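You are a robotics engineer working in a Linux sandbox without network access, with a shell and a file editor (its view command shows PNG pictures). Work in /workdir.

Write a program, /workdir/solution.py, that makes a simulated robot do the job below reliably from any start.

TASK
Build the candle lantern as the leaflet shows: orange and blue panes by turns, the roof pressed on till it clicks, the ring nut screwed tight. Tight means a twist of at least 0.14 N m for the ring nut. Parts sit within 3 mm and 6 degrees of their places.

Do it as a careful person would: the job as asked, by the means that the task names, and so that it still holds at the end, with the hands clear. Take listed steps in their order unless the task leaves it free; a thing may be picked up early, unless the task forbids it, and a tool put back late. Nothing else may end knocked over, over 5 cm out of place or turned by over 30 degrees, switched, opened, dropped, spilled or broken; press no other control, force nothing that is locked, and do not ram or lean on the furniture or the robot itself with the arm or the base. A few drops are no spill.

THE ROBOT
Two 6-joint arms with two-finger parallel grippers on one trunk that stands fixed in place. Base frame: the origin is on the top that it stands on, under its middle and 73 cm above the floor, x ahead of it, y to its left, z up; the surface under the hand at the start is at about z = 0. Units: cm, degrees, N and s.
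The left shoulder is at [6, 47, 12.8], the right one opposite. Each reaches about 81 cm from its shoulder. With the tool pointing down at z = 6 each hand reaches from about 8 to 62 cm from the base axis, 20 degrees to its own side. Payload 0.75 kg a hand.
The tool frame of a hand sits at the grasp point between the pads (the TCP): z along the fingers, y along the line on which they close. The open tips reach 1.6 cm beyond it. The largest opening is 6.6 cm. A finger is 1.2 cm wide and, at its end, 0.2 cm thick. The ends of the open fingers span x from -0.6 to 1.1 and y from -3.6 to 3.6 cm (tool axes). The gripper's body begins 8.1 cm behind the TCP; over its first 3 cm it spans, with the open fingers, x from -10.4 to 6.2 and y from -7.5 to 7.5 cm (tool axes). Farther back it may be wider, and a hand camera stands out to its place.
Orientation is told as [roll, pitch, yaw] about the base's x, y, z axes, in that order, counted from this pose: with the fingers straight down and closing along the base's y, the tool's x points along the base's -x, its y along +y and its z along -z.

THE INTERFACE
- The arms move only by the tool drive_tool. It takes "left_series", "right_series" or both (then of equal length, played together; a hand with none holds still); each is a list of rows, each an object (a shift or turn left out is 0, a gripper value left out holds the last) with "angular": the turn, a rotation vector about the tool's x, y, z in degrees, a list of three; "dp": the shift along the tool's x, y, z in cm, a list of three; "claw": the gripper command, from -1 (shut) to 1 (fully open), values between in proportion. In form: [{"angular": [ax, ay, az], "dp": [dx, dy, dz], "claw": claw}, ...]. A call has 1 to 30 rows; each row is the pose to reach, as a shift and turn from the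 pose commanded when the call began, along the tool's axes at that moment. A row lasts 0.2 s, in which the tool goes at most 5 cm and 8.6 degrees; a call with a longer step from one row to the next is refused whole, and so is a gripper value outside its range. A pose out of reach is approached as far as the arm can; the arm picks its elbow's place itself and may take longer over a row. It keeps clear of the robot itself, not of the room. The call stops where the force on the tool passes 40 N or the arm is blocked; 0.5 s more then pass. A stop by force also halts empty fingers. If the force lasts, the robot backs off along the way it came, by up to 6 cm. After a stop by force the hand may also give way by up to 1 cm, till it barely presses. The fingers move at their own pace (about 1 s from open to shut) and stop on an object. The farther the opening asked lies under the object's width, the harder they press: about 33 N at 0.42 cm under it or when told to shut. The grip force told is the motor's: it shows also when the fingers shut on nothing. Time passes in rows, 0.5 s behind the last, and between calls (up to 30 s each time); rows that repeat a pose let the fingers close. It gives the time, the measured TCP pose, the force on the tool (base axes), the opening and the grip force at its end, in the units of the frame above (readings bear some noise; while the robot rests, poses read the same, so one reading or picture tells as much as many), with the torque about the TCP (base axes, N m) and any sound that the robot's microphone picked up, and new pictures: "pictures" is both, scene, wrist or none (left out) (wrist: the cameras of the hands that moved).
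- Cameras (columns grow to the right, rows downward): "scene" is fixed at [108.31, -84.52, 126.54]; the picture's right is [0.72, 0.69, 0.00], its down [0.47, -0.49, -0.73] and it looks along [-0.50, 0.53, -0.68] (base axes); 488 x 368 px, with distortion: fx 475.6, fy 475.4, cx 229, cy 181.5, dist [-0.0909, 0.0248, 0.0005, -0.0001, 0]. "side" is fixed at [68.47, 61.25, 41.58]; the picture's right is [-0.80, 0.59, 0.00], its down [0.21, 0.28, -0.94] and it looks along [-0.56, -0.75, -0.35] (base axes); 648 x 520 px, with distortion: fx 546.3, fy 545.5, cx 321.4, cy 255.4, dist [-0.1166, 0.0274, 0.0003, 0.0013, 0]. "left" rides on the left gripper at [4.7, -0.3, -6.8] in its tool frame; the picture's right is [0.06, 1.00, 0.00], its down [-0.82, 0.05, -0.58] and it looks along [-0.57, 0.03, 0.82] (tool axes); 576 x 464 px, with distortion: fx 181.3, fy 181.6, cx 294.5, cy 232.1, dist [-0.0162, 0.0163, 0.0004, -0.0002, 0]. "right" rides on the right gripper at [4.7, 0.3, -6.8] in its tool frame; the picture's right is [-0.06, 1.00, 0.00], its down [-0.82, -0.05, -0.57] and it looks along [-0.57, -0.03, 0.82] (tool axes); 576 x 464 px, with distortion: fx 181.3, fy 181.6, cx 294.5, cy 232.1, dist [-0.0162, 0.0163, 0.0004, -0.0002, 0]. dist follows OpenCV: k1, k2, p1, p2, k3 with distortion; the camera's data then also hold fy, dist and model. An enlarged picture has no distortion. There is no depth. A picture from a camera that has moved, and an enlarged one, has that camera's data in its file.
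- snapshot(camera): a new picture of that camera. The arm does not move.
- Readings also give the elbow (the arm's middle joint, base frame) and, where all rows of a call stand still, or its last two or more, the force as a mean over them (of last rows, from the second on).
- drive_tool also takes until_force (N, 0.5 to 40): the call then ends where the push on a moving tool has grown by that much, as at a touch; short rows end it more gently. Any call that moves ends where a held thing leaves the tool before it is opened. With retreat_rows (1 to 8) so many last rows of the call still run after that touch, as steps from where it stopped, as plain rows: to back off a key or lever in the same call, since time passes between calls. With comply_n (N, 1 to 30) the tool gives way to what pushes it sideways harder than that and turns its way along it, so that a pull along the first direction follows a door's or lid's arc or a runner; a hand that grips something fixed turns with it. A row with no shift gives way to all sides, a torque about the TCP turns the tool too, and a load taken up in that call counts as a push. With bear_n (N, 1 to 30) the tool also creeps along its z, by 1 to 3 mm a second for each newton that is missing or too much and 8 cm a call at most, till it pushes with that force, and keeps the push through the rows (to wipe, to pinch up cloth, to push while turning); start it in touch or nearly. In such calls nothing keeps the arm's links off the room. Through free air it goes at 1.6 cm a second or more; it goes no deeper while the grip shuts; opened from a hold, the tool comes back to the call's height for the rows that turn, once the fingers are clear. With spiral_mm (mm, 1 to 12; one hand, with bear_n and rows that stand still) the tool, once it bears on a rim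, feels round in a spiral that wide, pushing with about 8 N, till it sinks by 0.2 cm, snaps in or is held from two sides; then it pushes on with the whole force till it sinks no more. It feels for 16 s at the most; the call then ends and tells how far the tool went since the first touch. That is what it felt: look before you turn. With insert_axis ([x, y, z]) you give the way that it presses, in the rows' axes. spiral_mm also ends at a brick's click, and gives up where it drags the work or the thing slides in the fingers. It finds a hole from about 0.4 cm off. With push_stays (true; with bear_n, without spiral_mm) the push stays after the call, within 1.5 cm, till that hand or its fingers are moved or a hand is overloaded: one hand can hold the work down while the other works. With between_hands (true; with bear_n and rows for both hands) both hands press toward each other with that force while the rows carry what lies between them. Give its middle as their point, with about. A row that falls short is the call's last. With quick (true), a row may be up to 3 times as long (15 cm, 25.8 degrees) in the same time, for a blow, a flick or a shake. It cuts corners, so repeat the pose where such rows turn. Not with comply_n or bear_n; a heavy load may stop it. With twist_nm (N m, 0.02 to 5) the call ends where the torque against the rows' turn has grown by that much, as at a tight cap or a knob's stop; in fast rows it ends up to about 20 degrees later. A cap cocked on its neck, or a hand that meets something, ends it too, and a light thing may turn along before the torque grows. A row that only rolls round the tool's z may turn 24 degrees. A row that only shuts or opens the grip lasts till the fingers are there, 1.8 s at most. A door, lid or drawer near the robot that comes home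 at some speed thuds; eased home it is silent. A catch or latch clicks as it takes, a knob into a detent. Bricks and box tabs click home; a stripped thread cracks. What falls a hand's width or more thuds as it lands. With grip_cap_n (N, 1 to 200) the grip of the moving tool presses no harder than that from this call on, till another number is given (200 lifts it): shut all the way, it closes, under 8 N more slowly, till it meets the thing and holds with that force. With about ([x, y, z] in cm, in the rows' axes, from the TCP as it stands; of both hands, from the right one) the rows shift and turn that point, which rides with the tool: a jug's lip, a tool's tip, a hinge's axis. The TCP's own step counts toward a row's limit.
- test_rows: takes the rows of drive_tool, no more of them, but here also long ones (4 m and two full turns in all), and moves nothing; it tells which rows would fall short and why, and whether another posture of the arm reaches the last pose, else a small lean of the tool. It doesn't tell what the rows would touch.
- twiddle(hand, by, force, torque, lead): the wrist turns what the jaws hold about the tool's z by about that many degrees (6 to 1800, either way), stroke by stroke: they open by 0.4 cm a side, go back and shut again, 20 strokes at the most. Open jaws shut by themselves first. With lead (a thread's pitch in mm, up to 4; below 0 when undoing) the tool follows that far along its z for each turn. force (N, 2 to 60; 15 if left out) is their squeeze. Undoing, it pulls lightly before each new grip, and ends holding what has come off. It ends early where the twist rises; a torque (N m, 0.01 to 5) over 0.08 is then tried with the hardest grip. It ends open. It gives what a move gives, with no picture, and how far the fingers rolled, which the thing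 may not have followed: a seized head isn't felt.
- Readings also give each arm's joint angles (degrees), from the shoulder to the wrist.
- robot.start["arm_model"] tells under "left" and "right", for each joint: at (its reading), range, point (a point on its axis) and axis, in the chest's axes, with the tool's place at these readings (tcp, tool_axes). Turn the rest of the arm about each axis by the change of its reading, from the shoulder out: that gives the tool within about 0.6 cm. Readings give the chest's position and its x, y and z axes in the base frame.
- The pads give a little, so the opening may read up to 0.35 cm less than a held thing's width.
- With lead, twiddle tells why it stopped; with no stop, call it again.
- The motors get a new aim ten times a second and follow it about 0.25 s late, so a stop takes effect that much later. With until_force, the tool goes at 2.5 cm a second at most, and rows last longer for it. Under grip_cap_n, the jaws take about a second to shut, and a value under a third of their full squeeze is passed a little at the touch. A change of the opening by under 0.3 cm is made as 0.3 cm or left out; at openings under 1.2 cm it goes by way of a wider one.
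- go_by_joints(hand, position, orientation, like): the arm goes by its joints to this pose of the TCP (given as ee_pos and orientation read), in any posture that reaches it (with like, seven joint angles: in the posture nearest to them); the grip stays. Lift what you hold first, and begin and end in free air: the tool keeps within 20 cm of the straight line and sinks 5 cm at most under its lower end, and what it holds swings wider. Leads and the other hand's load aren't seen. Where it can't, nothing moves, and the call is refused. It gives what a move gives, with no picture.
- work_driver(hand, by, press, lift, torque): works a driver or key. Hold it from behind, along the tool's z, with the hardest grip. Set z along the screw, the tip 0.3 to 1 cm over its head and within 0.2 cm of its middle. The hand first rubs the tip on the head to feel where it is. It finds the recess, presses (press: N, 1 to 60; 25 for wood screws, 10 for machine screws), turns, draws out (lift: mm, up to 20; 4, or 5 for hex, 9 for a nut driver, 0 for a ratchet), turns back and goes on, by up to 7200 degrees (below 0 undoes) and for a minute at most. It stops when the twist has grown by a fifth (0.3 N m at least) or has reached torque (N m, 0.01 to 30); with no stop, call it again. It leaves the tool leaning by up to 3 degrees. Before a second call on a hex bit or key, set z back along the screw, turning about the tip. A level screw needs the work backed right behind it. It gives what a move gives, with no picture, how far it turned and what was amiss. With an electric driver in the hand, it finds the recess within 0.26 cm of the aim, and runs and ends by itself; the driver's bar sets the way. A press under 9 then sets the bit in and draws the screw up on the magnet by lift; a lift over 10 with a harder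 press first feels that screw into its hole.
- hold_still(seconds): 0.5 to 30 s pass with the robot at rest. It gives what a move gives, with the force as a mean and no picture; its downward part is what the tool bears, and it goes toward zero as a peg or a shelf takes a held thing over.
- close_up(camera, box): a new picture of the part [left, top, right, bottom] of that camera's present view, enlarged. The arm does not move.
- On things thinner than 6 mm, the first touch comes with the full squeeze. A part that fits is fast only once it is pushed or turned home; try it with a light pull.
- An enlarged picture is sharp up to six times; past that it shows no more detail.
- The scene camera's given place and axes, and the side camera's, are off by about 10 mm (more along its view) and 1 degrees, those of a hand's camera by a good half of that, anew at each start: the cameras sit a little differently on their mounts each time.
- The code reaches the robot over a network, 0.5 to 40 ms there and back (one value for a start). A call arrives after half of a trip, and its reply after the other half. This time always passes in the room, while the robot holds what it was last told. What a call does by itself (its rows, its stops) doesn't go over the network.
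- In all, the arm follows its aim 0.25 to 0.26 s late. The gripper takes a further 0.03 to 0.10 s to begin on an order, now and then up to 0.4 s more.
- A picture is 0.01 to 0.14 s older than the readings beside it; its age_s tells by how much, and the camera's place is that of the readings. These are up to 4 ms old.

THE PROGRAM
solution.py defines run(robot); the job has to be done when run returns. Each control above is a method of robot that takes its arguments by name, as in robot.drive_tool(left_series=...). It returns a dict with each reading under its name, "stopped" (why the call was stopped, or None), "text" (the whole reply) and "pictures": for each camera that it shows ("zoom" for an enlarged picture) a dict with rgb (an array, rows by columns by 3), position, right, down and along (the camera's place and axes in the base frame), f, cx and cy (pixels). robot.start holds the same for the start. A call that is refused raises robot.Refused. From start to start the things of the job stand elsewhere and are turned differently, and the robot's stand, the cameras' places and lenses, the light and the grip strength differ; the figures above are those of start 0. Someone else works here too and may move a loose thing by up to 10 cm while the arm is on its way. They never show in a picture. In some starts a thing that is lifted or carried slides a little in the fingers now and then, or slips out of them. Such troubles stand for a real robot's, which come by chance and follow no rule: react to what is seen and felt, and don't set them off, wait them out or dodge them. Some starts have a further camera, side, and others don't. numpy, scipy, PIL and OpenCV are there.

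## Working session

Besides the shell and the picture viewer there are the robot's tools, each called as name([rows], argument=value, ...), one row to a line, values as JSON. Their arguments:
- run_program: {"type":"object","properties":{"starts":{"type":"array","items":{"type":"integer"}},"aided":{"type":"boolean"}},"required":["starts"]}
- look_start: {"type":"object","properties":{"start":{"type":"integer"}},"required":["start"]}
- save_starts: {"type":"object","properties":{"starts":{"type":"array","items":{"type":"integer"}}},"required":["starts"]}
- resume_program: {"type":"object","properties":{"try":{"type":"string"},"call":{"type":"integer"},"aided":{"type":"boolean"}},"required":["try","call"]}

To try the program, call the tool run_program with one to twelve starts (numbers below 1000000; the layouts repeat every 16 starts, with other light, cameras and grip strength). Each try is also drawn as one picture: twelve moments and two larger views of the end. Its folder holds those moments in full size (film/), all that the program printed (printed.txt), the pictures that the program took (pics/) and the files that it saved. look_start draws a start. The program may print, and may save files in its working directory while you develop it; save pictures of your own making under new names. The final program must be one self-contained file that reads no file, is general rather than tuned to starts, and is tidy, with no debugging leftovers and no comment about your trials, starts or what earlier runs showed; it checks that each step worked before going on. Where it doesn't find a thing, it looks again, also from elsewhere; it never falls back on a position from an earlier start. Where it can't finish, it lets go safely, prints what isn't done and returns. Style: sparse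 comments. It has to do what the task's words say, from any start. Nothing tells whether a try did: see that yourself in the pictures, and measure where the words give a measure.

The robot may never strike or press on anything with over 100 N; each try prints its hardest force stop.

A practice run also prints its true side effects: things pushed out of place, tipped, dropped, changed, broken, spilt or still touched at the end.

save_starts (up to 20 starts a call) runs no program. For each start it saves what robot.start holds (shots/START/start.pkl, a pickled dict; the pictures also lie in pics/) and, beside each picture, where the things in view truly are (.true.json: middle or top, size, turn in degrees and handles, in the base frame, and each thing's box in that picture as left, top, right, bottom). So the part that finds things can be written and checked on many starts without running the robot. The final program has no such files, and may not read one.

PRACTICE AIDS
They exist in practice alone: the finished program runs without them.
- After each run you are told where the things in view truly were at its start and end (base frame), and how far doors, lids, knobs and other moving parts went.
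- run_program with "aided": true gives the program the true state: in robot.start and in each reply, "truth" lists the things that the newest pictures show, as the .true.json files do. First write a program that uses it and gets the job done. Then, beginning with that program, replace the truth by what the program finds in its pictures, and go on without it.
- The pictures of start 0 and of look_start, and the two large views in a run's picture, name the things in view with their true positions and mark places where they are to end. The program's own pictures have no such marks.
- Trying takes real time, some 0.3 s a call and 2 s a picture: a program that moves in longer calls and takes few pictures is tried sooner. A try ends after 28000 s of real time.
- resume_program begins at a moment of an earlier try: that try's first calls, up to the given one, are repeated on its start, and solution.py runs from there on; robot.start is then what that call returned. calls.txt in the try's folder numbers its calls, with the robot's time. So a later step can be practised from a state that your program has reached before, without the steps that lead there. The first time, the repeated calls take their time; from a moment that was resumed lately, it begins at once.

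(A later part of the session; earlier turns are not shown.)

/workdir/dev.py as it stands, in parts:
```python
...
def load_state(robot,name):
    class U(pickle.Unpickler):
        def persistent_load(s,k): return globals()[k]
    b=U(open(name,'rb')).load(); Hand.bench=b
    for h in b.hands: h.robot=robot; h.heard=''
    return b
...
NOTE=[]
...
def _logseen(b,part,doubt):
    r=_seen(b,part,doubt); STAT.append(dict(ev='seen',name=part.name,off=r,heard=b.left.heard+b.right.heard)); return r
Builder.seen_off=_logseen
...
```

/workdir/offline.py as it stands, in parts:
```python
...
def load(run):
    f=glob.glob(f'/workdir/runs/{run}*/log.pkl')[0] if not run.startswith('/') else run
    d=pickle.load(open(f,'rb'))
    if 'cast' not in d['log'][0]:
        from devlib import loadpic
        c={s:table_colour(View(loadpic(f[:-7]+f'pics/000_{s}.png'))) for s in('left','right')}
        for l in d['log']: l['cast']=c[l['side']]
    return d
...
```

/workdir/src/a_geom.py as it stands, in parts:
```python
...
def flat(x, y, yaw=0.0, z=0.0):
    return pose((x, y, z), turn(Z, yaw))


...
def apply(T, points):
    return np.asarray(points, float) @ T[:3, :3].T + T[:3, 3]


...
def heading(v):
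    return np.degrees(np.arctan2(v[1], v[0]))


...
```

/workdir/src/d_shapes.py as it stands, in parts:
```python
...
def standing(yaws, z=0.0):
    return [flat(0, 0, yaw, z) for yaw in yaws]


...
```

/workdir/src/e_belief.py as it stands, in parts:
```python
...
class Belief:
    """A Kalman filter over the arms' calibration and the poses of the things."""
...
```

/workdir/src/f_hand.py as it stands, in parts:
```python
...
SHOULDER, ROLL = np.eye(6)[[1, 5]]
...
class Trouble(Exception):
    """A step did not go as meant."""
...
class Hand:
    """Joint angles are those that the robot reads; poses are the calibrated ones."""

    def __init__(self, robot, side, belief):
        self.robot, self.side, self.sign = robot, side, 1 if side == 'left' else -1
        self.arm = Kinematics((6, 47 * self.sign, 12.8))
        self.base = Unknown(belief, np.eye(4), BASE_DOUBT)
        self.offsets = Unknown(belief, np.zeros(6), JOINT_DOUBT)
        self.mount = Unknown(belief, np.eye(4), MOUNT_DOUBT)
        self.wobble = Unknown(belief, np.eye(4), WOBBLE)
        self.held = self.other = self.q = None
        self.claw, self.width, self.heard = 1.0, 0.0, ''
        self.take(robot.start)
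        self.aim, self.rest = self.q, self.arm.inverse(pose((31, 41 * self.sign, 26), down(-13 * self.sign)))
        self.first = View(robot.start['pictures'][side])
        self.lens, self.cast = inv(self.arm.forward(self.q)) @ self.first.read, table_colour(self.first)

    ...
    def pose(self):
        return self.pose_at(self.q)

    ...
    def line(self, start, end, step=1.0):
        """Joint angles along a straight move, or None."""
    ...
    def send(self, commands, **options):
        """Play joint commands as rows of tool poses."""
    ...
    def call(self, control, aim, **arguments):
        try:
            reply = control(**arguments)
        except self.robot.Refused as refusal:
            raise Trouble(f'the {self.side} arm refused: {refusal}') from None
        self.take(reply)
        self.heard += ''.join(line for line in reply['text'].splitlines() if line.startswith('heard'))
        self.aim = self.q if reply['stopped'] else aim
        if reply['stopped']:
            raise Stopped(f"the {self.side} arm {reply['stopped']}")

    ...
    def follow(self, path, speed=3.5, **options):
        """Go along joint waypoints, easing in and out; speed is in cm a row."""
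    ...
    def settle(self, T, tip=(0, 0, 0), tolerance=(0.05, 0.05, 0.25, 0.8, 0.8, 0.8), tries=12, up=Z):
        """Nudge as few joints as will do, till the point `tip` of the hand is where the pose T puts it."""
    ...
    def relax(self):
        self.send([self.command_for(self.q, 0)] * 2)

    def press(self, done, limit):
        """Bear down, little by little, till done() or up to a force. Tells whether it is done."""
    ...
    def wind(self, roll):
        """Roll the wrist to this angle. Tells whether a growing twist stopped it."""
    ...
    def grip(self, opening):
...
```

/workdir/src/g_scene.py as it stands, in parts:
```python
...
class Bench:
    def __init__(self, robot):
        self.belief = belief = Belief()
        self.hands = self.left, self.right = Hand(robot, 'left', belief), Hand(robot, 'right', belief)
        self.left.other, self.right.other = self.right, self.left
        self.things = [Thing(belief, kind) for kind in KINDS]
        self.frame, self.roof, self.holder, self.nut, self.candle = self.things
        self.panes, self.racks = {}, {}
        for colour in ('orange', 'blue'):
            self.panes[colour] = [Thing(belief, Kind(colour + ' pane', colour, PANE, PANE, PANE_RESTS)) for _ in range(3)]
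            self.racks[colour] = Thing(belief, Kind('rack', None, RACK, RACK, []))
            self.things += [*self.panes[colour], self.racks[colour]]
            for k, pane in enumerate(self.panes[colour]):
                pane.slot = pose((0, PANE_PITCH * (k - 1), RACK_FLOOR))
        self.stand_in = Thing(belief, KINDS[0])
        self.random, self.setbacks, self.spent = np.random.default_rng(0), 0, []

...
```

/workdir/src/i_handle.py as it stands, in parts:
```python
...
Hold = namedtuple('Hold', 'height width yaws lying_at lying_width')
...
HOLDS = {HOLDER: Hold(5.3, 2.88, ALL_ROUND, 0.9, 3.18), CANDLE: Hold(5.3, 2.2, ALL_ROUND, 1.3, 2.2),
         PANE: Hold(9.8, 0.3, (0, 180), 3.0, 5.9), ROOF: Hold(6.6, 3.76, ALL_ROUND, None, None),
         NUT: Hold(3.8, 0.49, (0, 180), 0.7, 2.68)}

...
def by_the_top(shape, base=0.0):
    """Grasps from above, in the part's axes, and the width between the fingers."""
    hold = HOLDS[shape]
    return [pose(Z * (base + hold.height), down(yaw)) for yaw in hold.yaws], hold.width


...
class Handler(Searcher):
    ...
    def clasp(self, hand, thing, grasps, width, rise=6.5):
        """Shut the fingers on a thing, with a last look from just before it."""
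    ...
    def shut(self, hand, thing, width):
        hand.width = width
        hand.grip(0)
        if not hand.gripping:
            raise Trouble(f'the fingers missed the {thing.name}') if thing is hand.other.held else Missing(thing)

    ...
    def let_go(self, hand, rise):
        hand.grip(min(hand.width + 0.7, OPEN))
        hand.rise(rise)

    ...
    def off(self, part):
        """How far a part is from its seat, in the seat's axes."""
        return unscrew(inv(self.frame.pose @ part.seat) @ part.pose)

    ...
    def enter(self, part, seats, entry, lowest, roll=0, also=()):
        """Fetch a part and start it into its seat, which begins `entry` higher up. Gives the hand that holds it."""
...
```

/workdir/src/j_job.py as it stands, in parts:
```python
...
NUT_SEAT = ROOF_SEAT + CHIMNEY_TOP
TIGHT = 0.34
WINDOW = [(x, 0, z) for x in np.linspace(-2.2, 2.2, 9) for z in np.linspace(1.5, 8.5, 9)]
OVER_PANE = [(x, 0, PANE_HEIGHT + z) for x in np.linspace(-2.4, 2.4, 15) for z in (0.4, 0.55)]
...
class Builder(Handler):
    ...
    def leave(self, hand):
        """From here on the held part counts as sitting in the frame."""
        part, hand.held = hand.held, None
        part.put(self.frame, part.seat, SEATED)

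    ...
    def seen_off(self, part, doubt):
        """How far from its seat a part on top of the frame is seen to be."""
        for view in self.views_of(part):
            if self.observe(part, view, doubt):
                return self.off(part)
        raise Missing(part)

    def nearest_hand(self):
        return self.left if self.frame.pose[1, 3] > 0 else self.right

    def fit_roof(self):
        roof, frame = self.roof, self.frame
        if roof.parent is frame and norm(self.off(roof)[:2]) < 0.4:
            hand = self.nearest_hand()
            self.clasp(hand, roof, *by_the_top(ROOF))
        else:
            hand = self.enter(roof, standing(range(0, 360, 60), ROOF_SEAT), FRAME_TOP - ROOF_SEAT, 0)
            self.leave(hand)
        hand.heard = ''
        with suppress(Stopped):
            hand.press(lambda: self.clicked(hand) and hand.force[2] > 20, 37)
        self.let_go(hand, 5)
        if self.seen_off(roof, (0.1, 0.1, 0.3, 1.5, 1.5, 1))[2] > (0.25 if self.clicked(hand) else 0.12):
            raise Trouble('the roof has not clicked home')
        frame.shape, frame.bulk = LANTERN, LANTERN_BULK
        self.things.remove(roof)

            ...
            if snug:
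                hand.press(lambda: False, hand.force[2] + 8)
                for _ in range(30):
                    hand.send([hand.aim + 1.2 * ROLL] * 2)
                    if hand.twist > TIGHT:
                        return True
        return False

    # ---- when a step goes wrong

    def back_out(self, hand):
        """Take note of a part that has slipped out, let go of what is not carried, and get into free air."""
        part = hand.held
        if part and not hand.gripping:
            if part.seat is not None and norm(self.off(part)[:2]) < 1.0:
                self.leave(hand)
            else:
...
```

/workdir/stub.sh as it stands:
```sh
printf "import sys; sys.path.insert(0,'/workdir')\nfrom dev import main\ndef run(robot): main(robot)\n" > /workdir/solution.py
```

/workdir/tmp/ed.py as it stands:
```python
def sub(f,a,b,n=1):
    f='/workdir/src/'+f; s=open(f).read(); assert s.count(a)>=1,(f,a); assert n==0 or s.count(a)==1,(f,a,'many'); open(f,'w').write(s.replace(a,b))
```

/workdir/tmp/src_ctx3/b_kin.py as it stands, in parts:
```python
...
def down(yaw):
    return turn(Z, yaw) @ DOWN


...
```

```bash
cd /workdir && python3 - <<'E'
import pickle,glob,numpy as np
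np.set_printoptions(suppress=True,linewidth=200,precision=2)
for d in sorted(glob.glob('runs/023_start*')):
    L=pickle.load(open(d+'/log.pkl','rb')); st=L['stat']
    last=[s for s in st if s['ev']=='measure'][-1]
    print(d[9:],[s['opening'] for s in st if s['ev']=='shut' and s['name']=='ring nut' and s['call']<last['call']],[(s['held'][:3,3].round(2).tolist(),s['true'][3] if s['true'] is not None else None) for s in st if s['ev']=='measure' and s['name']=='ring nut'])
E
cat tmp/ed.py; cat src/d_shapes.py; cat src/e_belief.py
```

```text
start16 [2.57, 0.43] [([0.27, 0.15, 3.6], np.float64(4.0)), ([0.35, 0.1, 3.75], np.float64(0.0))]
start19 [2.5, 0.43] [([0.23, 0.05, 3.53], np.float64(1.0)), ([0.19, 0.15, 3.6], np.float64(6.0))]
start21 [2.55, 0.39] [([0.03, 0.08, 3.85], np.float64(2.0)), ([0.05, 0.13, 4.0], np.float64(0.0))]
start22 [2.55, 0.42] [([0.08, -0.11, 3.94], np.float64(3.0)), ([0.18, -0.13, 4.03], np.float64(0.0))]
start23 [2.53, 0.4] [([0.21, 0.08, 3.84], np.float64(5.0)), ([0.15, 0.12, 3.83], np.float64(7.0))]
start25 [2.41, 0.42] [([-0.11, 0.03, 3.9], np.float64(2.0)), ([-0.08, -0.0, 4.03], np.float64(0.0))]
start26 [2.52, 0.41] [([0.08, 0.0, 3.85], np.float64(1.0)), ([0.14, 0.03, 3.9], np.float64(1.0)), ([0.14, 0.07, 3.83], np.float64(3.0))]
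start27 [2.52, 0.4] [([0.23, 0.0, 3.66], np.float64(3.0)), ([0.26, 0.03, 3.73], np.float64(0.0))]
start28 [2.55, 2.55, 0.41] [([0.06, 0.05, 3.83], np.float64(3.0)), ([0.02, 0.04, 3.99], np.float64(0.0))]
start29 [2.58, 0.42] [([-0.2, -0.0, 4.0], np.float64(3.0)), ([-0.34, 0.04, 4.01], np.float64(5.0))]
start30 [2.55, 0.42] [([0.08, 0.06, 3.75], np.float64(1.0)), ([0.12, 0.06, 3.71], np.float64(2.0))]
start31 [2.56, 0.38] [([0.18, -0.05, 3.83], np.float64(3.0)), ([0.24, -0.09, 3.9], np.float64(6.0))]
def sub(f,a,b,n=1):
    f='/workdir/src/'+f; s=open(f).read(); assert s.count(a)>=1,(f,a); assert n==0 or s.count(a)==1,(f,a,'many'); open(f,'w').write(s.replace(a,b))


# ---------------------------------------------------------------- shapes (origin under the middle, z up)

def box(xs, ys, zs):
    return [(x, y, z) for x in xs for y in ys for z in zs]


def lathe(*profile, sides=24):
    return [toward(360 * k / sides) * r + Z * z for r, z in profile for k in range(sides)]


def hexagon(*profile):
    return [toward(30 + 60 * k) * a / np.cos(np.pi / 6) + Z * z for a, z in profile for k in range(6)]


def around(pieces):
    return [apply(spin(Z, 60 * k), piece) for k in range(6) for piece in pieces]


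def corner_strip(section, sign):
    return [(a, sign * s, z) for a, z in section for s in (2.51, a * np.tan(np.pi / 6))]


def ring(radius, tube, height, segments=16):
    def section(k):
        out = turn(Y, 360 * k / segments) @ X
        return [Z * height + out * (radius + tube * c) + Y * tube * s for c, s, _ in map(toward, range(0, 360, 45))]
    return [section(k) + section(k + 1) for k in range(segments)]


FLOOR, FRAME_TOP, RAIL_TOP, SLOT_APOTHEM = 1.4, 11.5, 11.2, 5.72
PEG_TOP, CUP_FLOOR, HOLDER_TOP, CANDLE_TOP, PANE_HEIGHT = 2.9, 3.4, 5.2, 5.48, 10.0
PANE_PITCH, RACK_FLOOR, RACK_TOP = 4.0, 0.6, 2.6
ROOF_SEAT, CHIMNEY_TOP, STUD_TOP, RING_MIDDLE = 10.7, 7.37, 8.4, 3.22

STILE = (6.12, FLOOR), (5.92, FLOOR), (5.92, RAIL_TOP), (6.04, FRAME_TOP), (6.12, FRAME_TOP)
LIP = (5.32, FLOOR), (5.53, FLOOR), (5.53, RAIL_TOP), (5.39, FRAME_TOP), (5.32, FRAME_TOP)
FRAME = Solid([hexagon((6.93, 0), (6.93, 0.7), (6.38, FLOOR))] + around(
    [corner_strip(section, sign) for section in (STILE, LIP) for sign in (1, -1)]
    + [box((5.92, 6.12), (-2.51, 2.51), zs) for zs in ((FLOOR, 2.3), (10.4, RAIL_TOP))]
    + [np.add(lathe((0.23, FLOOR), (0.23, 11.1), (0.09, 11.4), sides=8), (SLOT_APOTHEM, 3.3, 0))]))
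HOLDER = Solid([lathe((1.59, 0), (1.59, 1.85), (1.18, 2.25)), lathe((1.18, 2.25), (1.18, 3.05)),
                lathe((1.18, 3.05), (1.44, 3.4), (1.44, HOLDER_TOP))])
CANDLE = Solid([lathe((1.1, 0), (1.1, CANDLE_TOP), (0.15, 5.8))])
CANDLE_END = Solid([lathe((1.1, CANDLE_TOP - 0.1), (1.1, CANDLE_TOP))])
PANE = Solid([box((-2.95, 2.95), (-0.15, 0.15), (0, PANE_HEIGHT))])
RACK = Solid([box((-3.6, 3.6), (-5.4, 5.4), (0, RACK_TOP))])
ROOF = Solid([hexagon((6.6, 0), (6.6, 0.7)), hexagon((7.07, 0.7), (7.07, 0.92), (1.6, 4.6)),
              lathe((1.88, 4.0), (1.88, 6.97), (1.5, CHIMNEY_TOP))])
NUT = Solid([lathe((1.34, 0), (1.34, 1.4), (0.55, 1.87), sides=16)] + ring(1.41, 0.245, RING_MIDDLE))

FRAME_BULK = Solid([hexagon((6.93, 0), (6.93, FLOOR))] + around([box((5.5, 6.12), (-3.3, 3.3), (0, FRAME_TOP))]))
ROOF_BULK = Solid([hexagon((7.05, 0), (7.05, 1.2), (1.6, 4.6)), lathe((1.9, 4), (1.9, STUD_TOP), sides=8)])
HOLDER_BULK = Solid([lathe((1.65, 0), (1.55, HOLDER_TOP), sides=8)])
CANDLE_BULK = Solid([lathe((1.15, 0), (1.15, 6.3), sides=8)])
NUT_BULK = Solid([lathe((1.4, 0), (1.4, 1.9), sides=8), box((-1.7, 1.7), (-0.25, 0.25), (1.9, 4.9))])
LANTERN, LANTERN_BULK = (Solid(frame.pieces + [piece + Z * ROOF_SEAT for piece in roof.pieces])
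                         for frame, roof in ((FRAME, ROOF), (FRAME_BULK, ROOF_BULK)))

Kind = namedtuple('Kind', 'name colour shape bulk rests')


def standing(yaws, z=0.0):
    return [flat(0, 0, yaw, z) for yaw in yaws]


def lying(shape, radius, yaws=range(0, 360, 20), rolls=(0,)):
    laid = pose((-shape.middle[2], 0, radius), np.c_[Y, Z, X])
    return [spin(Z, yaw) @ laid @ spin(Z, roll) for yaw in yaws for roll in rolls]


KINDS = [Kind('frame', 'green', FRAME, FRAME_BULK, standing(range(0, 60, 10))),
         Kind('roof', 'green', ROOF, ROOF_BULK, standing(range(0, 60, 10))),
         Kind('candle holder', 'brass', HOLDER, HOLDER_BULK, standing([0]) + lying(HOLDER, 1.55)),
         Kind('ring nut', 'brass', NUT, NUT_BULK, standing(range(0, 180, 30)) + lying(NUT, 1.35, rolls=(0, -40, 40))),
         Kind('candle', 'wax', CANDLE, CANDLE_BULK, standing([0]) + lying(CANDLE, 1.1))]
PANE_RESTS = standing(range(0, 180, 12), RACK_FLOOR) + lying(PANE, 0.15, range(0, 180, 12))

ARM_FOOT = [lathe((10.5, 0), (10.5, 2), sides=8), lathe((7.5, 0), (7, 9), (4.5, 16), sides=8)]
FIXTURES = Solid([lathe((5.0, 0), (5.0, 5.5), sides=12), lathe((4.0, 0), (3.5, 11), sides=12),
                  lathe((2.3, 10), sides=8) + list(np.add(lathe((2.6, 60), sides=8), (-9, 0, 0)))]
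                 + [np.add(piece, (6, y, 0)) for piece in ARM_FOOT for y in (47, -47)])
LEAFLET = Solid([box((-35, -12), (-23, 23), (0,)) + box((-35, -22), (-23, 23), (27,))])

PALM = Solid([box((-3, 3), (-7.5, 7.5), (-11.3, -8.1)), box((3, 6.2), (-2, 2), (-11.3, -5.6)),
              box((-10.4, -3), (-3, 3), (-15.5, -9)), box((-3.2, 3.2), (-3.2, 3.2), (-22, -11.3))])
LINK = Solid([box((-FOREARM, 1), (-2.6, 2.6), (-2.6, 2.6))])


@lru_cache(maxsize=256)
def fingers(opening):
    """Both fingers in the tool's axes."""
    section = box((-0.3, 0.75), (0, 0.25), (1.6,)) + box((-2.0, 2.2), (0, 3.7), (-5.4,))
    pieces = [section, box((-2.0, 2.2), (0, 4.0), (-8.1, -5.4))]
    return Solid([np.add(piece, (0, opening / 2, 0)) * (1, sign, 1) for piece in pieces for sign in (1, -1)])


# ---------------------------------------------------------------- what is known, and how well

class Unknown:
    """Six estimated numbers: a pose, or the offsets of an arm's joints."""

    def __init__(self, belief, value, spread):
        self.belief, self.value = belief, value
        self.span = slice(6 * len(belief.unknowns), 6 * len(belief.unknowns) + 6)
        belief.unknowns.append(self)
        belief.covariance = np.pad(belief.covariance, (0, 6))
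        self.loosen(spread)

    def shift(self, step):
        self.value = self.value + step if self.value.ndim == 1 else self.value @ screw(step)

    def loosen(self, spread, axes=np.eye(3), keep=1.0):
        """Add doubt along and about `axes` (columns, in its own axes); `keep` scales what was there."""
        covariance, both = self.belief.covariance, np.kron(np.eye(2), axes)
        covariance[self.span] *= keep
        covariance[:, self.span] *= keep
        covariance[self.span, self.span] += both @ np.diag(np.square(spread)) @ both.T

    def jacobian(self, twists):
        J = np.zeros((6, len(self.belief.covariance)))
        J[:, self.span] = twists
        return J


class Belief:
    """A Kalman filter over the arms' calibration and the poses of the things."""

    def __init__(self):
        self.unknowns, self.covariance = [], np.zeros((0, 0))

    def predict(self, eye, thing):
        """A thing's pose in a camera's axes, its covariance and its Jacobian. Both come as (pose, Jacobian)."""
        H = adjoint(inv(thing[0])) @ (thing[1] - eye[1])
        return inv(eye[0]) @ thing[0], H @ self.covariance @ H.T, H

    def update(self, H, spread, shift, information):
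        gain = self.covariance @ H.T
        step = gain @ np.linalg.solve(spread, shift)
        self.covariance -= gain @ np.linalg.solve(np.eye(6) + information @ spread, information) @ gain.T
        self.covariance = (self.covariance + self.covariance.T) / 2
        for unknown in self.unknowns:
            unknown.shift(step[unknown.span])


class Thing:
    """A part or a rack. Its pose is kept relative to its parent: the table (None), a hand or another thing."""

    def __init__(self, belief, kind):
        self.name, self.colour, self.shape, self.bulk, self.rests = kind
        self.place, self.parent, self.found = Unknown(belief, np.eye(4), np.zeros(6)), None, False
        self.slot = self.seat = None

    @property
    def pose(self):
        return self.place.value if self.parent is None else self.parent.pose @ self.place.value

    @property
    def middle(self):
        return apply(self.pose, self.shape.middle)

    @property
    def upright(self):
        return self.pose[2, 2] > 0.8

    def linearised(self):
        T = self.pose
        J = self.place.jacobian(adjoint(T))
        return T, J if self.parent is None else J + self.parent.linearised()[1]

    def put(self, parent, T, spread):
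        self.parent, self.place.value, self.found = parent, T, True
        self.doubt(spread, keep=0.0)

    def doubt(self, spread, keep=1.0):
        """The spread is given in the parent's axes. Panes lean a little in their slots, and the nut rocks and rolls."""
        self.place.loosen(spread, self.place.value[:3, :3].T, keep)
        if any(spread) and self.shape is PANE:
            self.place.loosen((0, 0, 0, 0.7, 0.4, 0))
        if any(spread) and self.shape is NUT:
            self.place.loosen((0, 0.12, 0, 2, 0, 2 * spread[5] if self.parent is None else 0))
```

```bash
cd /workdir && python3 - <<'E'
import sys; sys.path.insert(0,'tmp')
from ed import sub
sub('i_handle.py',"NUT: Hold(3.8, 0.49","NUT: Hold(3.7, 0.49")
sub('f_hand.py',"def __init__(self, robot, side, belief):\n        self.robot, self.side, self.sign = robot, side, 1 if side == 'left' else -1",
 "def __init__(self, robot, side, belief, sounds):\n        self.robot, self.sounds, self.side, self.sign = robot, sounds, side, 1 if side == 'left' else -1")
sub('f_hand.py',"self.claw, self.width, self.heard = 1.0, 0.0, ''","self.claw, self.width = 1.0, 0.0")
sub('f_hand.py',"self.heard += ''.join(line for line in reply['text'].splitlines() if line.startswith('heard'))",
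 "self.sounds += [line for line in reply['text'].splitlines() if line.startswith('heard')]")
sub('g_scene.py',"""        self.belief = belief = Belief()
        self.hands = self.left, self.right = Hand(robot, 'left', belief), Hand(robot, 'right', belief)
""","""        self.belief = belief = Belief()
        self.sounds = []
        self.hands = self.left, self.right = [Hand(robot, side, belief, self.sounds) for side in ('left', 'right')]
""")
sub('j_job.py',"TIGHT = 0.34\n","RING_TOP = 4.75\nFIRM, TIGHT = 0.24, 0.34\n")
s=open('src/j_job.py').read()
a=s.index("    def fit_roof(self):"); z=s.index("    # ---- when a step goes wrong")
s=s[:a]+'''    @property
    def roof_is_fast(self):
        """Whether the roof has clicked home and has not popped off since."""
        heard = ' '.join(self.sounds)
        return heard.rfind('snap') > heard.rfind('pop')

    def press_roof(self, hand):
        with suppress(Stopped):
            hand.press(lambda: self.roof_is_fast and hand.force[2] > 18, 37)

    def fit_roof(self):
        roof, frame = self.roof, self.frame
        if roof.parent is frame and norm(self.off(roof)[:2]) < 0.4:
            hand = self.nearest_hand()
            self.clasp(hand, roof, *by_the_top(ROOF))
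        else:
            self.sounds.clear()
            hand = self.enter(roof, standing(range(0, 360, 60), ROOF_SEAT), FRAME_TOP - ROOF_SEAT, 0)
            self.leave(hand)
        self.press_roof(hand)
        self.let_go(hand, 5)
        if self.seen_off(roof, (0.1, 0.1, 0.3, 1.5, 1.5, 1))[2] > 0.5 or not self.roof_is_fast:
            raise Trouble('the roof has not clicked home')
        frame.shape, frame.bulk = LANTERN, LANTERN_BULK
        self.things.remove(roof)

    def fit_nut(self):
        nut = self.nut
        if nut.parent is self.frame:
            hand = self.nearest_hand()
            self.clasp(hand, nut, *by_the_top(NUT, RING_TOP - HOLDS[NUT].height))
        else:
            hand = self.enter(nut, standing(range(0, 360, 30), NUT_SEAT), ROOF_SEAT + STUD_TOP - NUT_SEAT, 0, roll=-160)
            self.leave(hand)
            self.centre(hand)
            hand.press(lambda: False, 8)
        try:
            tight = self.screw_down(hand)
        finally:
            nut.seat = flat(0, 0, heading(-(inv(self.frame.pose) @ hand.pose)[:3, 0]), NUT_SEAT)
            nut.put(self.frame, nut.seat, (0.1, 0.1, 0.4, 2, 2, 5))
        self.let_go(hand, 5)
        if self.seen_off(nut, (0.1, 0.1, 0.1, 2, 2, 8))[2] > 0.28 or not tight:
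            raise Trouble('the ring nut is not down and tight')
        if not self.roof_is_fast:
            raise Trouble('the roof has come loose')

    def centre(self, hand, height=None):
        """Stand the hand upright over the stud."""
        top = apply(self.frame.pose, Z * NUT_SEAT)
        top[2] = hand.pose[2, 3] if height is None else top[2] + height
        hand.settle(pose(top, down(heading(-hand.pose[:3, 0]))), tolerance=(0.06, 0.06, 0.2, 0.8, 0.8, 3), tries=6)

    def screw_down(self, hand):
        """Turn the nut by strokes of the wrist. Tells whether it has come tight."""
        for stroke in range(26):
            if not self.roof_is_fast:
                self.press_roof(hand)
                hand.relax()
            snug = hand.wind(160) or stroke > 15
            if hand.q[5] > 120:
                hand.grip(4.6)
                hand.follow([hand.q - 180 * ROLL])
                self.centre(hand, RING_TOP + max(0.5 - 0.05 * stroke, 0))
                self.shut(hand, self.nut, HOLDS[NUT].width)
            if snug and self.tighten(hand):
                return True
        return False

    def tighten(self, hand):
        """Bear on the nut, so that the lantern stays, and turn on by small steps till the twist tells of a stop."""
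        hand.press(lambda: False, hand.force[2] + 8)
        twists = []
        while len(twists) < 30 and hand.twist < TIGHT:
            hand.send([hand.aim + 1.2 * ROLL] * 2)
            twists.append(hand.twist)
        return hand.twist >= TIGHT or np.median(twists[-10:]) > FIRM

'''+s[z:]
open('src/j_job.py','w').write(s)
s=open('dev.py').read()
s=s.replace("heard=b.left.heard+b.right.heard","heard=' '.join(b.sounds)").replace("; h.heard=''","")
s+='''
SOUNDS=[]
_call=Hand.call
def _logcall(h,*a,**k):
    n=len(h.sounds)
    try: _call(h,*a,**k)
    finally:
        for s in h.sounds[n:]: NOTE.append('<%s c%d>'%(s[7:],h.robot.calls))
Hand.call=_logcall
'''
open('dev.py','w').write(s)
E
grep -n "heard" src/*.py mock.py; sh stub.sh; cat tmp/mk.sh; cat mock.py
```

```text
src/f_hand.py:149:        self.sounds += [line for line in reply['text'].splitlines() if line.startswith('heard')]
src/j_job.py:101:        heard = ' '.join(self.sounds)
src/j_job.py:102:        return heard.rfind('snap') > heard.rfind('pop')
mock.py:23:    h.force=np.array([0,0,25.]); h.heard+='snap'
#!/bin/bash
# mk.sh mode from to
cd /workdir; a=$2; z=$3; m=$(( (a+z)/2 ))
timeout 570 python3 mock.py $1 $(seq $a $m) > tmp/o1.txt 2>&1 &
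timeout 570 python3 mock.py $1 $(seq $((m+1)) $z) > tmp/o2.txt 2>&1; wait
cat tmp/o1.txt tmp/o2.txt | grep -v "is built" | uniq -c | sed 's/Not done: \([^,]*\).*/@\1/; s/^ *//; s/Trying again/T/' | cut -c1-200
# planning-only mock: ideal perception, play-operator arm. usage: mock.py mode layouts...
import sys,json,types; sys.path.insert(0,'/workdir')
import dev
from dev import *
def layout(n):
    out=[]
    for f in glob.glob(f'/workdir/shots/{n}/pics/*.true.json'):
        t=json.load(open(f)); t=t.get('things',t) if isinstance(t,dict) else t
        for x in t:
            if not any(o['name']==x['name'] and o['centre']==x['centre'] for o in out): out.append(x)
    return out
class Fake:
    class Refused(Exception): pass
    def __init__(s,n): s.start=pickle.load(open(f'/workdir/shots/{n}/start.pkl','rb')); s.calls=0; s.rows=0
def fsend(h,commands,**kw):
    h.robot.calls+=1; h.robot.rows+=len(commands)
    for c in commands:
        lo=2*h.q-h.command_for(h.q,1)-h.q+c; hi=2*h.q-h.command_for(h.q,-1)-h.q+c
        h.q=np.clip(h.q,lo,hi); h.aim=np.asarray(c,float)
def fgrip(h,opening):
    h.claw=float(np.clip(opening/3.3-1,-1,1)); h.opening=opening or h.width; h.robot.calls+=2
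def fpress(h,done,limit):
    h.force=np.array([0,0,25.]); h.heard+='snap'
    for _ in range(8):
        if done() or not (h.held and h.held.seat is not None): break
        h.q=h.joints_for(pose(-Z*.25)@h.pose,5); h.aim=h.q
    r=done(); h.force=np.zeros(3); return r
def fwind(h,roll):
    h.turned=getattr(h,'turned',0)+roll-h.q[5]; h.q=np.r_[h.q[:5],roll]; h.aim=h.q; h.torque=np.array([0,0,1.]); return h.turned>2400
Hand.send,Hand.grip,Hand.press,Hand.wind=fsend,fgrip,fpress,fwind
Hand.synchronise=lambda h: None
def flook(h,points=None): h.robot.looks=getattr(h.robot,'looks',0)+1; return types.SimpleNamespace(hand=h)
Hand.look=flook
Bench.observe=lambda *a: True
Builder.is_there=lambda b,v,part,points,c: points is not OVER_PANE
Builder.survey=lambda b: None
_drag=Handler.drag
def ldrag(b,shift):
    r=_drag(b,shift)
    if r: b.note.append('drag(%.0f,%.0f)'%tuple(b.frame.pose[:2,3]))
    return r
Handler.drag=ldrag
_seize=Handler.seize
def lseize(b,hand,part,g,w):
    _seize(b,hand,part,g,w); t=angle_between(hand.pose[:3,2],-Z)
    if 'pane' not in part.name or t>5: b.note.append(part.name.split()[-1][:4]+':'+hand.side[0]+('~%.0f'%t if t>5 else ''))
Handler.seize=lseize
def trial(n,mode,rs):
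    r=Fake(n); b=Builder(r); b.note=[]; miss=seed(b,layout(n)); rng=np.random.default_rng(rs)
    for c in b.panes:
        for p in b.panes[c]: p.slot=None
    for t in b.things:
        if not t.found: t.put(None,flat(10,-12 if t.colour=='brass' else 12)@t.rests[-1 if t is b.nut else 0],NUDGED)
    def scatter(t,rest):
        for _ in range(500):
            T=flat(*(t.middle[:2]+rng.uniform(0,10)*toward(rng.uniform(0,360))[:2]),rng.uniform(0,360))@rest
            pts=apply(T,t.bulk.skin)
            if all(s.distance(apply(inv(S),pts)).min()>1.5 for s,S in [(FIXTURES,np.eye(4)),(LEAFLET,np.eye(4))]+[(o.bulk,o.pose) for o in b.things if o is not t]) and pts[:,0].max()<40: t.put(None,T,NUDGED); return
    if 'm' in mode:
        for t in (b.frame,b.roof,b.holder,b.candle): scatter(t,np.eye(4))
        scatter(b.nut,lying(NUT,1.35)[0])
    if 'l' in mode:
        for t in (b.holder,b.candle,b.panes['orange'][2],b.panes['blue'][2]): scatter(t,t.rests[-1])
    t=time.process_time(); b.build()
    print(n,miss or '','calls',r.calls,'looks',r.looks,'cpu %.0f'%(time.process_time()-t),' '.join(b.note),flush=True)
if __name__=='__main__':
    for n in map(int,sys.argv[2:]): trial(n%16,sys.argv[1],n)
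```

```bash
cd /workdir && sed -i "s/h.heard+='snap'/h.sounds.append('snap')/" mock.py && timeout 500 python3 mock.py - 0 1 2>&1 | tail -5
```

```text
The lantern is built.
0  calls 310 looks 71 cpu 18 hold:r drag(20,-3) cand:l drag(19,5) roof:l nut:r nut:l~50
The lantern is built.
1  calls 296 looks 69 cpu 19 hold:r cand:r drag(18,5) roof:l nut:r nut:l~48
```

run_program(starts=[23,100,101,102,104,106,107,109], aided=true)

```text
start 23: the program ran to its end; ended at 879 s after 551 calls; force stops 0; side effects: none; picture: runs/030_start23/film.png
truly, at the start (base frame, cm): lantern frame middle [19.0, 0.2, 5.8], turned -83.0 degrees; candle holder middle [13.8, -20.1, 2.6], turned -16.0 degrees; short candle middle [31.1, 1.8, 2.9], turned -155.0 degrees; orange pane middle [27.1, -24.2, 5.6], turned -170.0 degrees; orange pane middle [26.4, -20.2, 5.6], turned -170.0 degrees; orange pane middle [25.7, -16.3, 5.6], turned -170.0 degrees; blue pane middle [15.7, 20.4, 5.6], turned 147.0 degrees; blue pane middle [17.9, 23.8, 5.6], turned 147.0 degrees; blue pane middle [20.1, 27.1, 5.6], turned 147.0 degrees; lantern roof middle [-1.3, 25.5, 4.2], turned 92.0 degrees; ring nut middle [5.6, -11.2, 1.4], turned 26.0 degrees; pane holder middle [26.4, -20.1, 1.3], turned 100.0 degrees; pane holder middle [17.8, 23.7, 1.3], turned 57.0 degrees
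truly, at the end (base frame, cm): lantern frame middle [18.8, 5.0, 5.8], turned -82.0 degrees; candle holder middle [18.8, 5.0, 4.0], turned -34.0 degrees; short candle middle [18.8, 5.0, 7.7], turned 127.0 degrees; orange pane middle [16.6, -0.4, 6.4], turned -22.0 degrees; orange pane middle [24.4, 5.8, 6.4], turned -81.0 degrees; orange pane middle [15.2, 9.4, 6.4], turned -142.0 degrees; blue pane middle [22.3, 0.4, 6.4], turned 38.0 degrees; blue pane middle [20.9, 10.3, 6.4], turned 158.0 degrees; blue pane middle [13.1, 4.2, 6.4], turned 98.0 degrees; lantern roof middle [18.8, 5.0, 14.9], turned 158.0 degrees; ring nut middle [18.8, 5.0, 20.6], turned -125.0 degrees; pane holder middle [26.3, -20.2, 1.3], turned 101.0 degrees; pane holder middle [17.8, 23.7, 1.3], turned 56.0 degrees
The lantern is built.
survey c39 v16 | take_stock c71 v31 | ['roof 0.6 -1'] | holder c107 v39 | candle c142 v47 | orange c183 v55 | orange c210 v61 | orange c242 v67 | blue c285 v75 | blue c313 v81 | blue c341 v87 | <snap c378> | roof c383 v97 | ng nut c547 v106 cpu 39

start 100: the program ran to its end; ended at 940 s after 579 calls; force stops 0; side effects: none; picture: runs/030_start100/film.png
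truly, at the start (base frame, cm): lantern frame middle [17.8, -0.2, 5.8], turned -94.0 degrees; candle holder middle [6.4, -24.0, 2.6], turned 57.0 degrees; short candle middle [25.5, 13.6, 2.9], turned -166.0 degrees; orange pane middle [18.8, -27.6, 5.6], turned 180.0 degrees; orange pane middle [18.8, -23.6, 5.6], turned 180.0 degrees; orange pane middle [18.8, -19.6, 5.6], turned 180.0 degrees; blue pane middle [22.5, 24.1, 5.6], turned 169.0 degrees; blue pane middle [23.2, 28.0, 5.6], turned 169.0 degrees; blue pane middle [24.0, 32.0, 5.6], turned 169.0 degrees; lantern roof middle [-2.1, 17.7, 4.2], turned 93.0 degrees; ring nut middle [4.2, -15.3, 1.4], turned 96.0 degrees; pane holder middle [23.2, 27.9, 1.3], turned 79.0 degrees; pane holder middle [18.8, -23.5, 1.3], turned 90.0 degrees
truly, at the end (base frame, cm): lantern frame middle [19.1, 4.8, 5.8], turned -91.0 degrees; candle holder middle [19.1, 4.9, 4.0], turned 21.0 degrees; short candle middle [19.1, 4.9, 7.7], turned -136.0 degrees; orange pane middle [16.2, -0.1, 6.4], turned -31.0 degrees; orange pane middle [24.9, 4.7, 6.4], turned -91.0 degrees; orange pane middle [16.4, 9.8, 6.4], turned -151.0 degrees; blue pane middle [21.8, -0.2, 6.4], turned 29.0 degrees; blue pane middle [22.1, 9.7, 6.4], turned 149.0 degrees; blue pane middle [13.4, 4.9, 6.4], turned 89.0 degrees; lantern roof middle [19.1, 4.8, 14.9], turned 150.0 degrees; ring nut middle [19.1, 4.8, 20.6], turned 89.0 degrees; pane holder middle [23.2, 28.0, 1.3], turned 77.0 degrees; pane holder middle [18.8, -23.6, 1.3], turned 89.0 degrees
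Trying again: the ring nut is not where it was.
   at c392 v90 [('l', [19.0, 4.8, 21.7], 4.49, None), ('r', [2.5, -17.1, 4.5], 0.0, None)]
The lantern is built.
survey c41 v16 | take_stock c64 v27 | ['ring nut 0.5 5 lying', 'rack 0.5 0'] | holder c95 v35 | candle c138 v43 | orange c180 v51 | orange c215 v57 | orange c244 v63 | blue c291 v71 | blue c320 v77 | blue c348 v83 | <snap c376> | roof c380 v89 | ng nut c575 v101 cpu 37

start 101: the program ran to its end; ended at 934 s after 585 calls; force stops 0; side effects: none; picture: runs/030_start101/film.png
truly, at the start (base frame, cm): lantern frame middle [14.6, 4.9, 5.8], turned 91.0 degrees; candle holder middle [18.0, -10.3, 2.6], turned 155.0 degrees; short candle middle [28.9, 5.9, 2.9], turned 14.0 degrees; orange pane middle [24.8, -30.6, 5.6], turned -146.0 degrees; orange pane middle [22.5, -27.3, 5.6], turned -146.0 degrees; orange pane middle [20.3, -23.9, 5.6], turned -146.0 degrees; blue pane middle [27.5, 24.8, 5.6], turned -170.0 degrees; blue pane middle [26.8, 28.7, 5.6], turned -170.0 degrees; blue pane middle [26.1, 32.7, 5.6], turned -170.0 degrees; lantern roof middle [-1.0, 21.0, 4.2], turned 90.0 degrees; ring nut middle [10.4, -8.1, 1.4], turned 115.0 degrees; pane holder middle [26.8, 28.6, 1.3], turned 100.0 degrees; pane holder middle [22.5, -27.2, 1.3], turned 124.0 degrees
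truly, at the end (base frame, cm): lantern frame middle [19.7, 4.5, 5.8], turned 91.0 degrees; candle holder middle [19.6, 4.6, 4.0], turned 126.0 degrees; short candle middle [19.6, 4.6, 7.7], turned 103.0 degrees; orange pane middle [16.9, -0.5, 6.4], turned -29.0 degrees; orange pane middle [25.4, 4.8, 6.4], turned -89.0 degrees; orange pane middle [16.7, 9.4, 6.4], turned -149.0 degrees; blue pane middle [22.7, -0.3, 6.4], turned 32.0 degrees; blue pane middle [22.3, 9.6, 6.4], turned 152.0 degrees; blue pane middle [14.0, 4.4, 6.4], turned 92.0 degrees; lantern roof middle [19.7, 4.5, 14.9], turned 152.0 degrees; ring nut middle [19.7, 4.5, 20.6], turned -89.0 degrees; pane holder middle [26.7, 28.8, 1.3], turned 100.0 degrees; pane holder middle [22.4, -27.1, 1.3], turned 124.0 degrees
The lantern is built.
survey c47 v17 | take_stock c83 v34 | ['blue pane 0.5 -0', 'blue pane 0.5 -0', 'blue pane 0.5 -0', 'rack 0.6 -0'] | holder c117 v42 | candle c151 v50 | orange c198 v58 | orange c227 v64 | orange c256 v70 | blue c301 v78 | blue c332 v84 | blue c360 v90 | <snap c389> | roof c394 v96 | ng nut c581 v105 cpu 40

start 102: the program ran to its end; ended at 874 s after 543 calls; force stops 0; side effects: none; picture: runs/030_start102/film.png
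truly, at the start (base frame, cm): lantern frame middle [27.9, -11.5, 5.8], turned 171.0 degrees; candle holder middle [-8.2, -17.4, 2.6], turned -171.0 degrees; short candle middle [24.7, 2.0, 2.9], turned 125.0 degrees; orange pane middle [6.5, -29.6, 5.6], turned 173.0 degrees; orange pane middle [7.0, -25.6, 5.6], turned 173.0 degrees; orange pane middle [7.5, -21.6, 5.6], turned 173.0 degrees; blue pane middle [14.6, 17.3, 5.6], turned 148.0 degrees; blue pane middle [16.7, 20.7, 5.6], turned 148.0 degrees; blue pane middle [18.9, 24.1, 5.6], turned 148.0 degrees; lantern roof middle [-3.0, 14.8, 4.2], turned 92.0 degrees; ring nut middle [14.2, 3.3, 1.4], turned 147.0 degrees; pane holder middle [16.7, 20.6, 1.3], turned 58.0 degrees; pane holder middle [7.0, -25.5, 1.3], turned 83.0 degrees
truly, at the end (base frame, cm): lantern frame middle [29.3, 9.3, 5.8], turned 170.0 degrees; candle holder middle [29.3, 9.3, 4.0], turned -178.0 degrees; short candle middle [29.3, 9.3, 7.7], turned 113.0 degrees; orange pane middle [28.2, 3.6, 6.4], turned -10.0 degrees; orange pane middle [34.7, 11.2, 6.4], turned 110.0 degrees; orange pane middle [24.9, 12.9, 6.4], turned 50.0 degrees; blue pane middle [33.7, 5.6, 6.4], turned 50.0 degrees; blue pane middle [30.3, 14.9, 6.4], turned 170.0 degrees; blue pane middle [23.9, 7.3, 6.4], turned 110.0 degrees; lantern roof middle [29.3, 9.3, 14.9], turned 171.0 degrees; ring nut middle [29.3, 9.3, 20.6], turned -84.0 degrees; pane holder middle [16.6, 20.7, 1.3], turned 57.0 degrees; pane holder middle [7.1, -25.6, 1.3], turned 83.0 degrees
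The lantern is built.
survey c42 v16 | take_stock c67 v27 | ['blue pane 0.5 0', 'blue pane 0.5 0', 'rack 0.5 0'] | holder c100 v35 | candle c135 v43 | orange c162 v49 | orange c192 v55 | orange c219 v61 | blue c268 v69 | blue c295 v75 | blue c325 v81 | <snap c352> | roof c357 v87 | ng nut c539 v96 cpu 33

start 104: the program ran to its end; ended at 923 s after 567 calls; force stops 0; side effects: none; picture: runs/030_start104/film.png
truly, at the start (base frame, cm): lantern frame middle [26.3, 1.5, 5.8], turned -46.0 degrees; candle holder middle [5.3, -23.9, 2.6], turned 36.0 degrees; short candle middle [13.4, 23.1, 2.9], turned -123.0 degrees; orange pane middle [20.6, -30.4, 5.6], turned -171.0 degrees; orange pane middle [20.0, -26.4, 5.6], turned -171.0 degrees; orange pane middle [19.3, -22.5, 5.6], turned -171.0 degrees; blue pane middle [21.5, 20.9, 5.6], turned -174.0 degrees; blue pane middle [21.1, 24.9, 5.6], turned -174.0 degrees; blue pane middle [20.7, 28.9, 5.6], turned -174.0 degrees; lantern roof middle [-4.1, 26.8, 4.2], turned -5.0 degrees; ring nut middle [10.2, 2.2, 1.4], turned -143.0 degrees; pane holder middle [21.1, 24.7, 1.3], turned 96.0 degrees; pane holder middle [19.9, -26.3, 1.3], turned 99.0 degrees
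truly, at the end (base frame, cm): lantern frame middle [25.5, 8.0, 5.8], turned -47.0 degrees; candle holder middle [25.6, 8.1, 4.0], turned -8.0 degrees; short candle middle [25.6, 8.1, 7.7], turned -172.0 degrees; orange pane middle [21.4, 4.0, 6.4], turned -47.0 degrees; orange pane middle [31.0, 6.3, 6.4], turned -107.0 degrees; orange pane middle [24.3, 13.6, 6.4], turned -167.0 degrees; blue pane middle [26.8, 2.5, 6.4], turned -167.0 degrees; blue pane middle [29.7, 11.9, 6.4], turned 133.0 degrees; blue pane middle [20.0, 9.7, 6.4], turned 73.0 degrees; lantern roof middle [25.5, 8.0, 14.9], turned 72.0 degrees; ring nut middle [25.5, 8.0, 20.6], turned -77.0 degrees; pane holder middle [19.9, -26.6, 1.3], turned 98.0 degrees; pane holder middle [21.1, 24.9, 1.3], turned 95.0 degrees
The lantern is built.
survey c45 v16 | take_stock c69 v28 | ['frame 0.5 1', 'roof 0.7 0', 'ring nut 0.5 1 lying', 'candle 0.8 0', 'orange pane 0.5 1', 'orange pane 0.5 1', 'orange pane 0.5 1', 'rack 0.6 1', 'blue pane 0.8 1', 'blue pane 0.8 1', 'blue pane 0.9 1', 'rack 0.8 1'] | holder c101 v36 | candle c139 v44 | orange c186 v52 | orange c216 v58 | orange c247 v64 | blue c294 v72 | blue c322 v78 | blue c352 v84 | <snap c378> | roof c382 v90 | ng nut c563 v99 cpu 35

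start 106: the program ran to its end; ended at 856 s after 538 calls; force stops 0; side effects: none; picture: runs/030_start106/film.png
truly, at the start (base frame, cm): lantern frame middle [15.8, -3.4, 5.8], turned 98.0 degrees; candle holder middle [-1.0, -27.0, 2.6], turned -162.0 degrees; short candle middle [23.5, 9.3, 2.9], turned 22.0 degrees; orange pane middle [26.0, -25.7, 5.6], turned -180.0 degrees; orange pane middle [26.0, -21.7, 5.6], turned -180.0 degrees; orange pane middle [26.0, -17.7, 5.6], turned -180.0 degrees; blue pane middle [23.2, 19.8, 5.6], turned -157.0 degrees; blue pane middle [21.7, 23.4, 5.6], turned -157.0 degrees; blue pane middle [20.1, 27.1, 5.6], turned -157.0 degrees; lantern roof middle [4.5, 18.2, 4.2], turned 89.0 degrees; ring nut middle [10.4, -18.8, 1.4], turned -89.0 degrees; pane holder middle [26.0, -21.6, 1.3], turned 90.0 degrees; pane holder middle [21.7, 23.3, 1.3], turned 113.0 degrees
truly, at the end (base frame, cm): lantern frame middle [18.7, 5.2, 5.8], turned 99.0 degrees; candle holder middle [18.7, 5.2, 4.0], turned 179.0 degrees; short candle middle [18.7, 5.2, 7.7], turned -1.0 degrees; orange pane middle [16.7, -0.2, 6.4], turned -21.0 degrees; orange pane middle [24.3, 6.1, 6.4], turned -81.0 degrees; orange pane middle [15.1, 9.6, 6.4], turned -141.0 degrees; blue pane middle [22.3, 0.7, 6.4], turned 39.0 degrees; blue pane middle [20.7, 10.5, 6.4], turned 159.0 degrees; blue pane middle [13.1, 4.4, 6.4], turned 99.0 degrees; lantern roof middle [18.7, 5.2, 14.9], turned 98.0 degrees; ring nut middle [18.7, 5.2, 20.6], turned -112.0 degrees; pane holder middle [26.0, -21.7, 1.3], turned 91.0 degrees; pane holder middle [21.6, 23.5, 1.3], turned 113.0 degrees
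The lantern is built.
survey c43 v17 | take_stock c59 v24 | [] | holder c89 v32 | candle c127 v40 | orange c161 v46 | orange c191 v52 | orange c218 v58 | blue c264 v66 | blue c298 v72 | blue c325 v78 | <snap c351> | roof c356 v84 | ng nut c534 v93 cpu 35

start 107: the program ran to its end; ended at 879 s after 548 calls; force stops 0; side effects: none; picture: runs/030_start107/film.png
truly, at the start (base frame, cm): lantern frame middle [23.1, -1.7, 5.8], turned -147.0 degrees; candle holder middle [4.6, -27.5, 2.6], turned -85.0 degrees; short candle middle [16.6, 16.1, 2.9], turned 80.0 degrees; orange pane middle [18.0, -34.0, 5.6], turned -148.0 degrees; orange pane middle [15.8, -30.6, 5.6], turned -148.0 degrees; orange pane middle [13.7, -27.2, 5.6], turned -148.0 degrees; blue pane middle [15.9, 25.2, 5.6], turned 165.0 degrees; blue pane middle [16.9, 29.1, 5.6], turned 165.0 degrees; blue pane middle [17.9, 32.9, 5.6], turned 165.0 degrees; lantern roof middle [0.2, 18.5, 4.2], turned 86.0 degrees; ring nut middle [8.9, -18.4, 1.4], turned 6.0 degrees; pane holder middle [16.8, 28.9, 1.3], turned 75.0 degrees; pane holder middle [15.8, -30.5, 1.3], turned 122.0 degrees
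truly, at the end (base frame, cm): lantern frame middle [19.3, 4.8, 5.8], turned -149.0 degrees; candle holder middle [19.3, 4.8, 4.0], turned -50.0 degrees; short candle middle [19.3, 4.9, 7.7], turned 52.0 degrees; orange pane middle [16.5, -0.2, 6.4], turned -29.0 degrees; orange pane middle [25.0, 5.0, 6.4], turned -89.0 degrees; orange pane middle [16.3, 9.7, 6.4], turned -149.0 degrees; blue pane middle [22.2, -0.1, 6.4], turned 31.0 degrees; blue pane middle [22.0, 9.9, 6.4], turned 152.0 degrees; blue pane middle [13.6, 4.8, 6.4], turned 91.0 degrees; lantern roof middle [19.3, 4.8, 14.9], turned 92.0 degrees; ring nut middle [19.3, 4.8, 20.6], turned 93.0 degrees; pane holder middle [15.8, -30.6, 1.3], turned 121.0 degrees; pane holder middle [16.8, 29.0, 1.3], turned 75.0 degrees
The lantern is built.
survey c41 v16 | take_stock c67 v28 | [] | holder c99 v36 | candle c135 v44 | orange c177 v52 | orange c206 v58 | orange c232 v64 | blue c275 v72 | blue c302 v78 | blue c331 v84 | <snap c357> | roof c362 v90 | ng nut c544 v99 cpu 36

start 109: the program ran to its end; ended at 1135 s after 749 calls; force stops 0; side effects: none; picture: runs/030_start109/film.png
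truly, at the start (base frame, cm): lantern frame middle [18.8, -0.7, 5.8], turned -67.0 degrees; candle holder middle [2.3, -25.6, 2.6], turned -122.0 degrees; short candle middle [4.8, 9.6, 2.9], turned 90.0 degrees; orange pane middle [24.3, -30.5, 5.6], turned -151.0 degrees; orange pane middle [22.4, -27.0, 5.6], turned -151.0 degrees; orange pane middle [20.5, -23.5, 5.6], turned -151.0 degrees; blue pane middle [20.7, 25.7, 5.6], turned 164.0 degrees; blue pane middle [21.8, 29.6, 5.6], turned 164.0 degrees; blue pane middle [22.9, 33.4, 5.6], turned 164.0 degrees; lantern roof middle [1.3, 21.9, 4.2], turned 89.0 degrees; ring nut middle [4.7, -9.7, 1.4], turned -142.0 degrees; pane holder middle [21.8, 29.5, 1.3], turned 74.0 degrees; pane holder middle [22.4, -26.9, 1.3], turned 119.0 degrees
truly, at the end (base frame, cm): lantern frame middle [19.2, 3.6, 5.8], turned -72.0 degrees; candle holder middle [19.2, 3.7, 4.0], turned -121.0 degrees; short candle middle [19.2, 3.7, 7.7], turned 143.0 degrees; orange pane middle [18.1, -2.0, 6.4], turned 168.0 degrees; orange pane middle [24.7, 5.3, 6.4], turned -72.0 degrees; orange pane middle [14.9, 7.4, 6.4], turned -132.0 degrees; blue pane middle [23.5, -0.1, 6.4], turned 48.0 degrees; blue pane middle [20.4, 9.2, 6.4], turned 168.0 degrees; blue pane middle [13.8, 1.9, 6.4], turned 108.0 degrees; lantern roof middle [19.2, 3.6, 14.9], turned 167.0 degrees; ring nut middle [19.2, 3.6, 20.6], turned -52.0 degrees; pane holder middle [21.8, 29.5, 1.3], turned 74.0 degrees; pane holder middle [22.3, -26.9, 1.3], turned 118.0 degrees
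Trying again: the left arm stopped in row 5 (left hand): the held thing left the tool; the commanded pose is now the measured one.
   at c336 v85 [('l', [1.7, 22.1, 22.2], 0.0, 'roof')]
Trying again: the roof has not clicked home.
   at c387 v94 [('l', [18.4, 2.8, 22.0], 4.4, None)]
Trying again: the roof has not clicked home.
   at c418 v97 [('l', [18.2, 2.5, 22.4], 4.43, None)]
Trying again: the roof has not clicked home.
   at c467 v104 [('l', [18.7, 2.9, 22.1], 4.43, None)]
Trying again: the roof has not clicked home.
   at c498 v107 [('l', [18.7, 2.9, 22.0], 4.48, None)]
The lantern is built.
survey c43 v16 | take_stock c68 v28 | ['blue pane 0.5 -0', 'blue pane 0.5 -0', 'rack 0.5 -0'] | holder c102 v36 | candle c134 v44 | orange c175 v52 | orange c202 v58 | orange c228 v64 | blue c271 v72 | blue c298 v78 | blue c326 v84 | <snap c529> | roof c533 v114 | ng nut c745 v123 cpu 49
```

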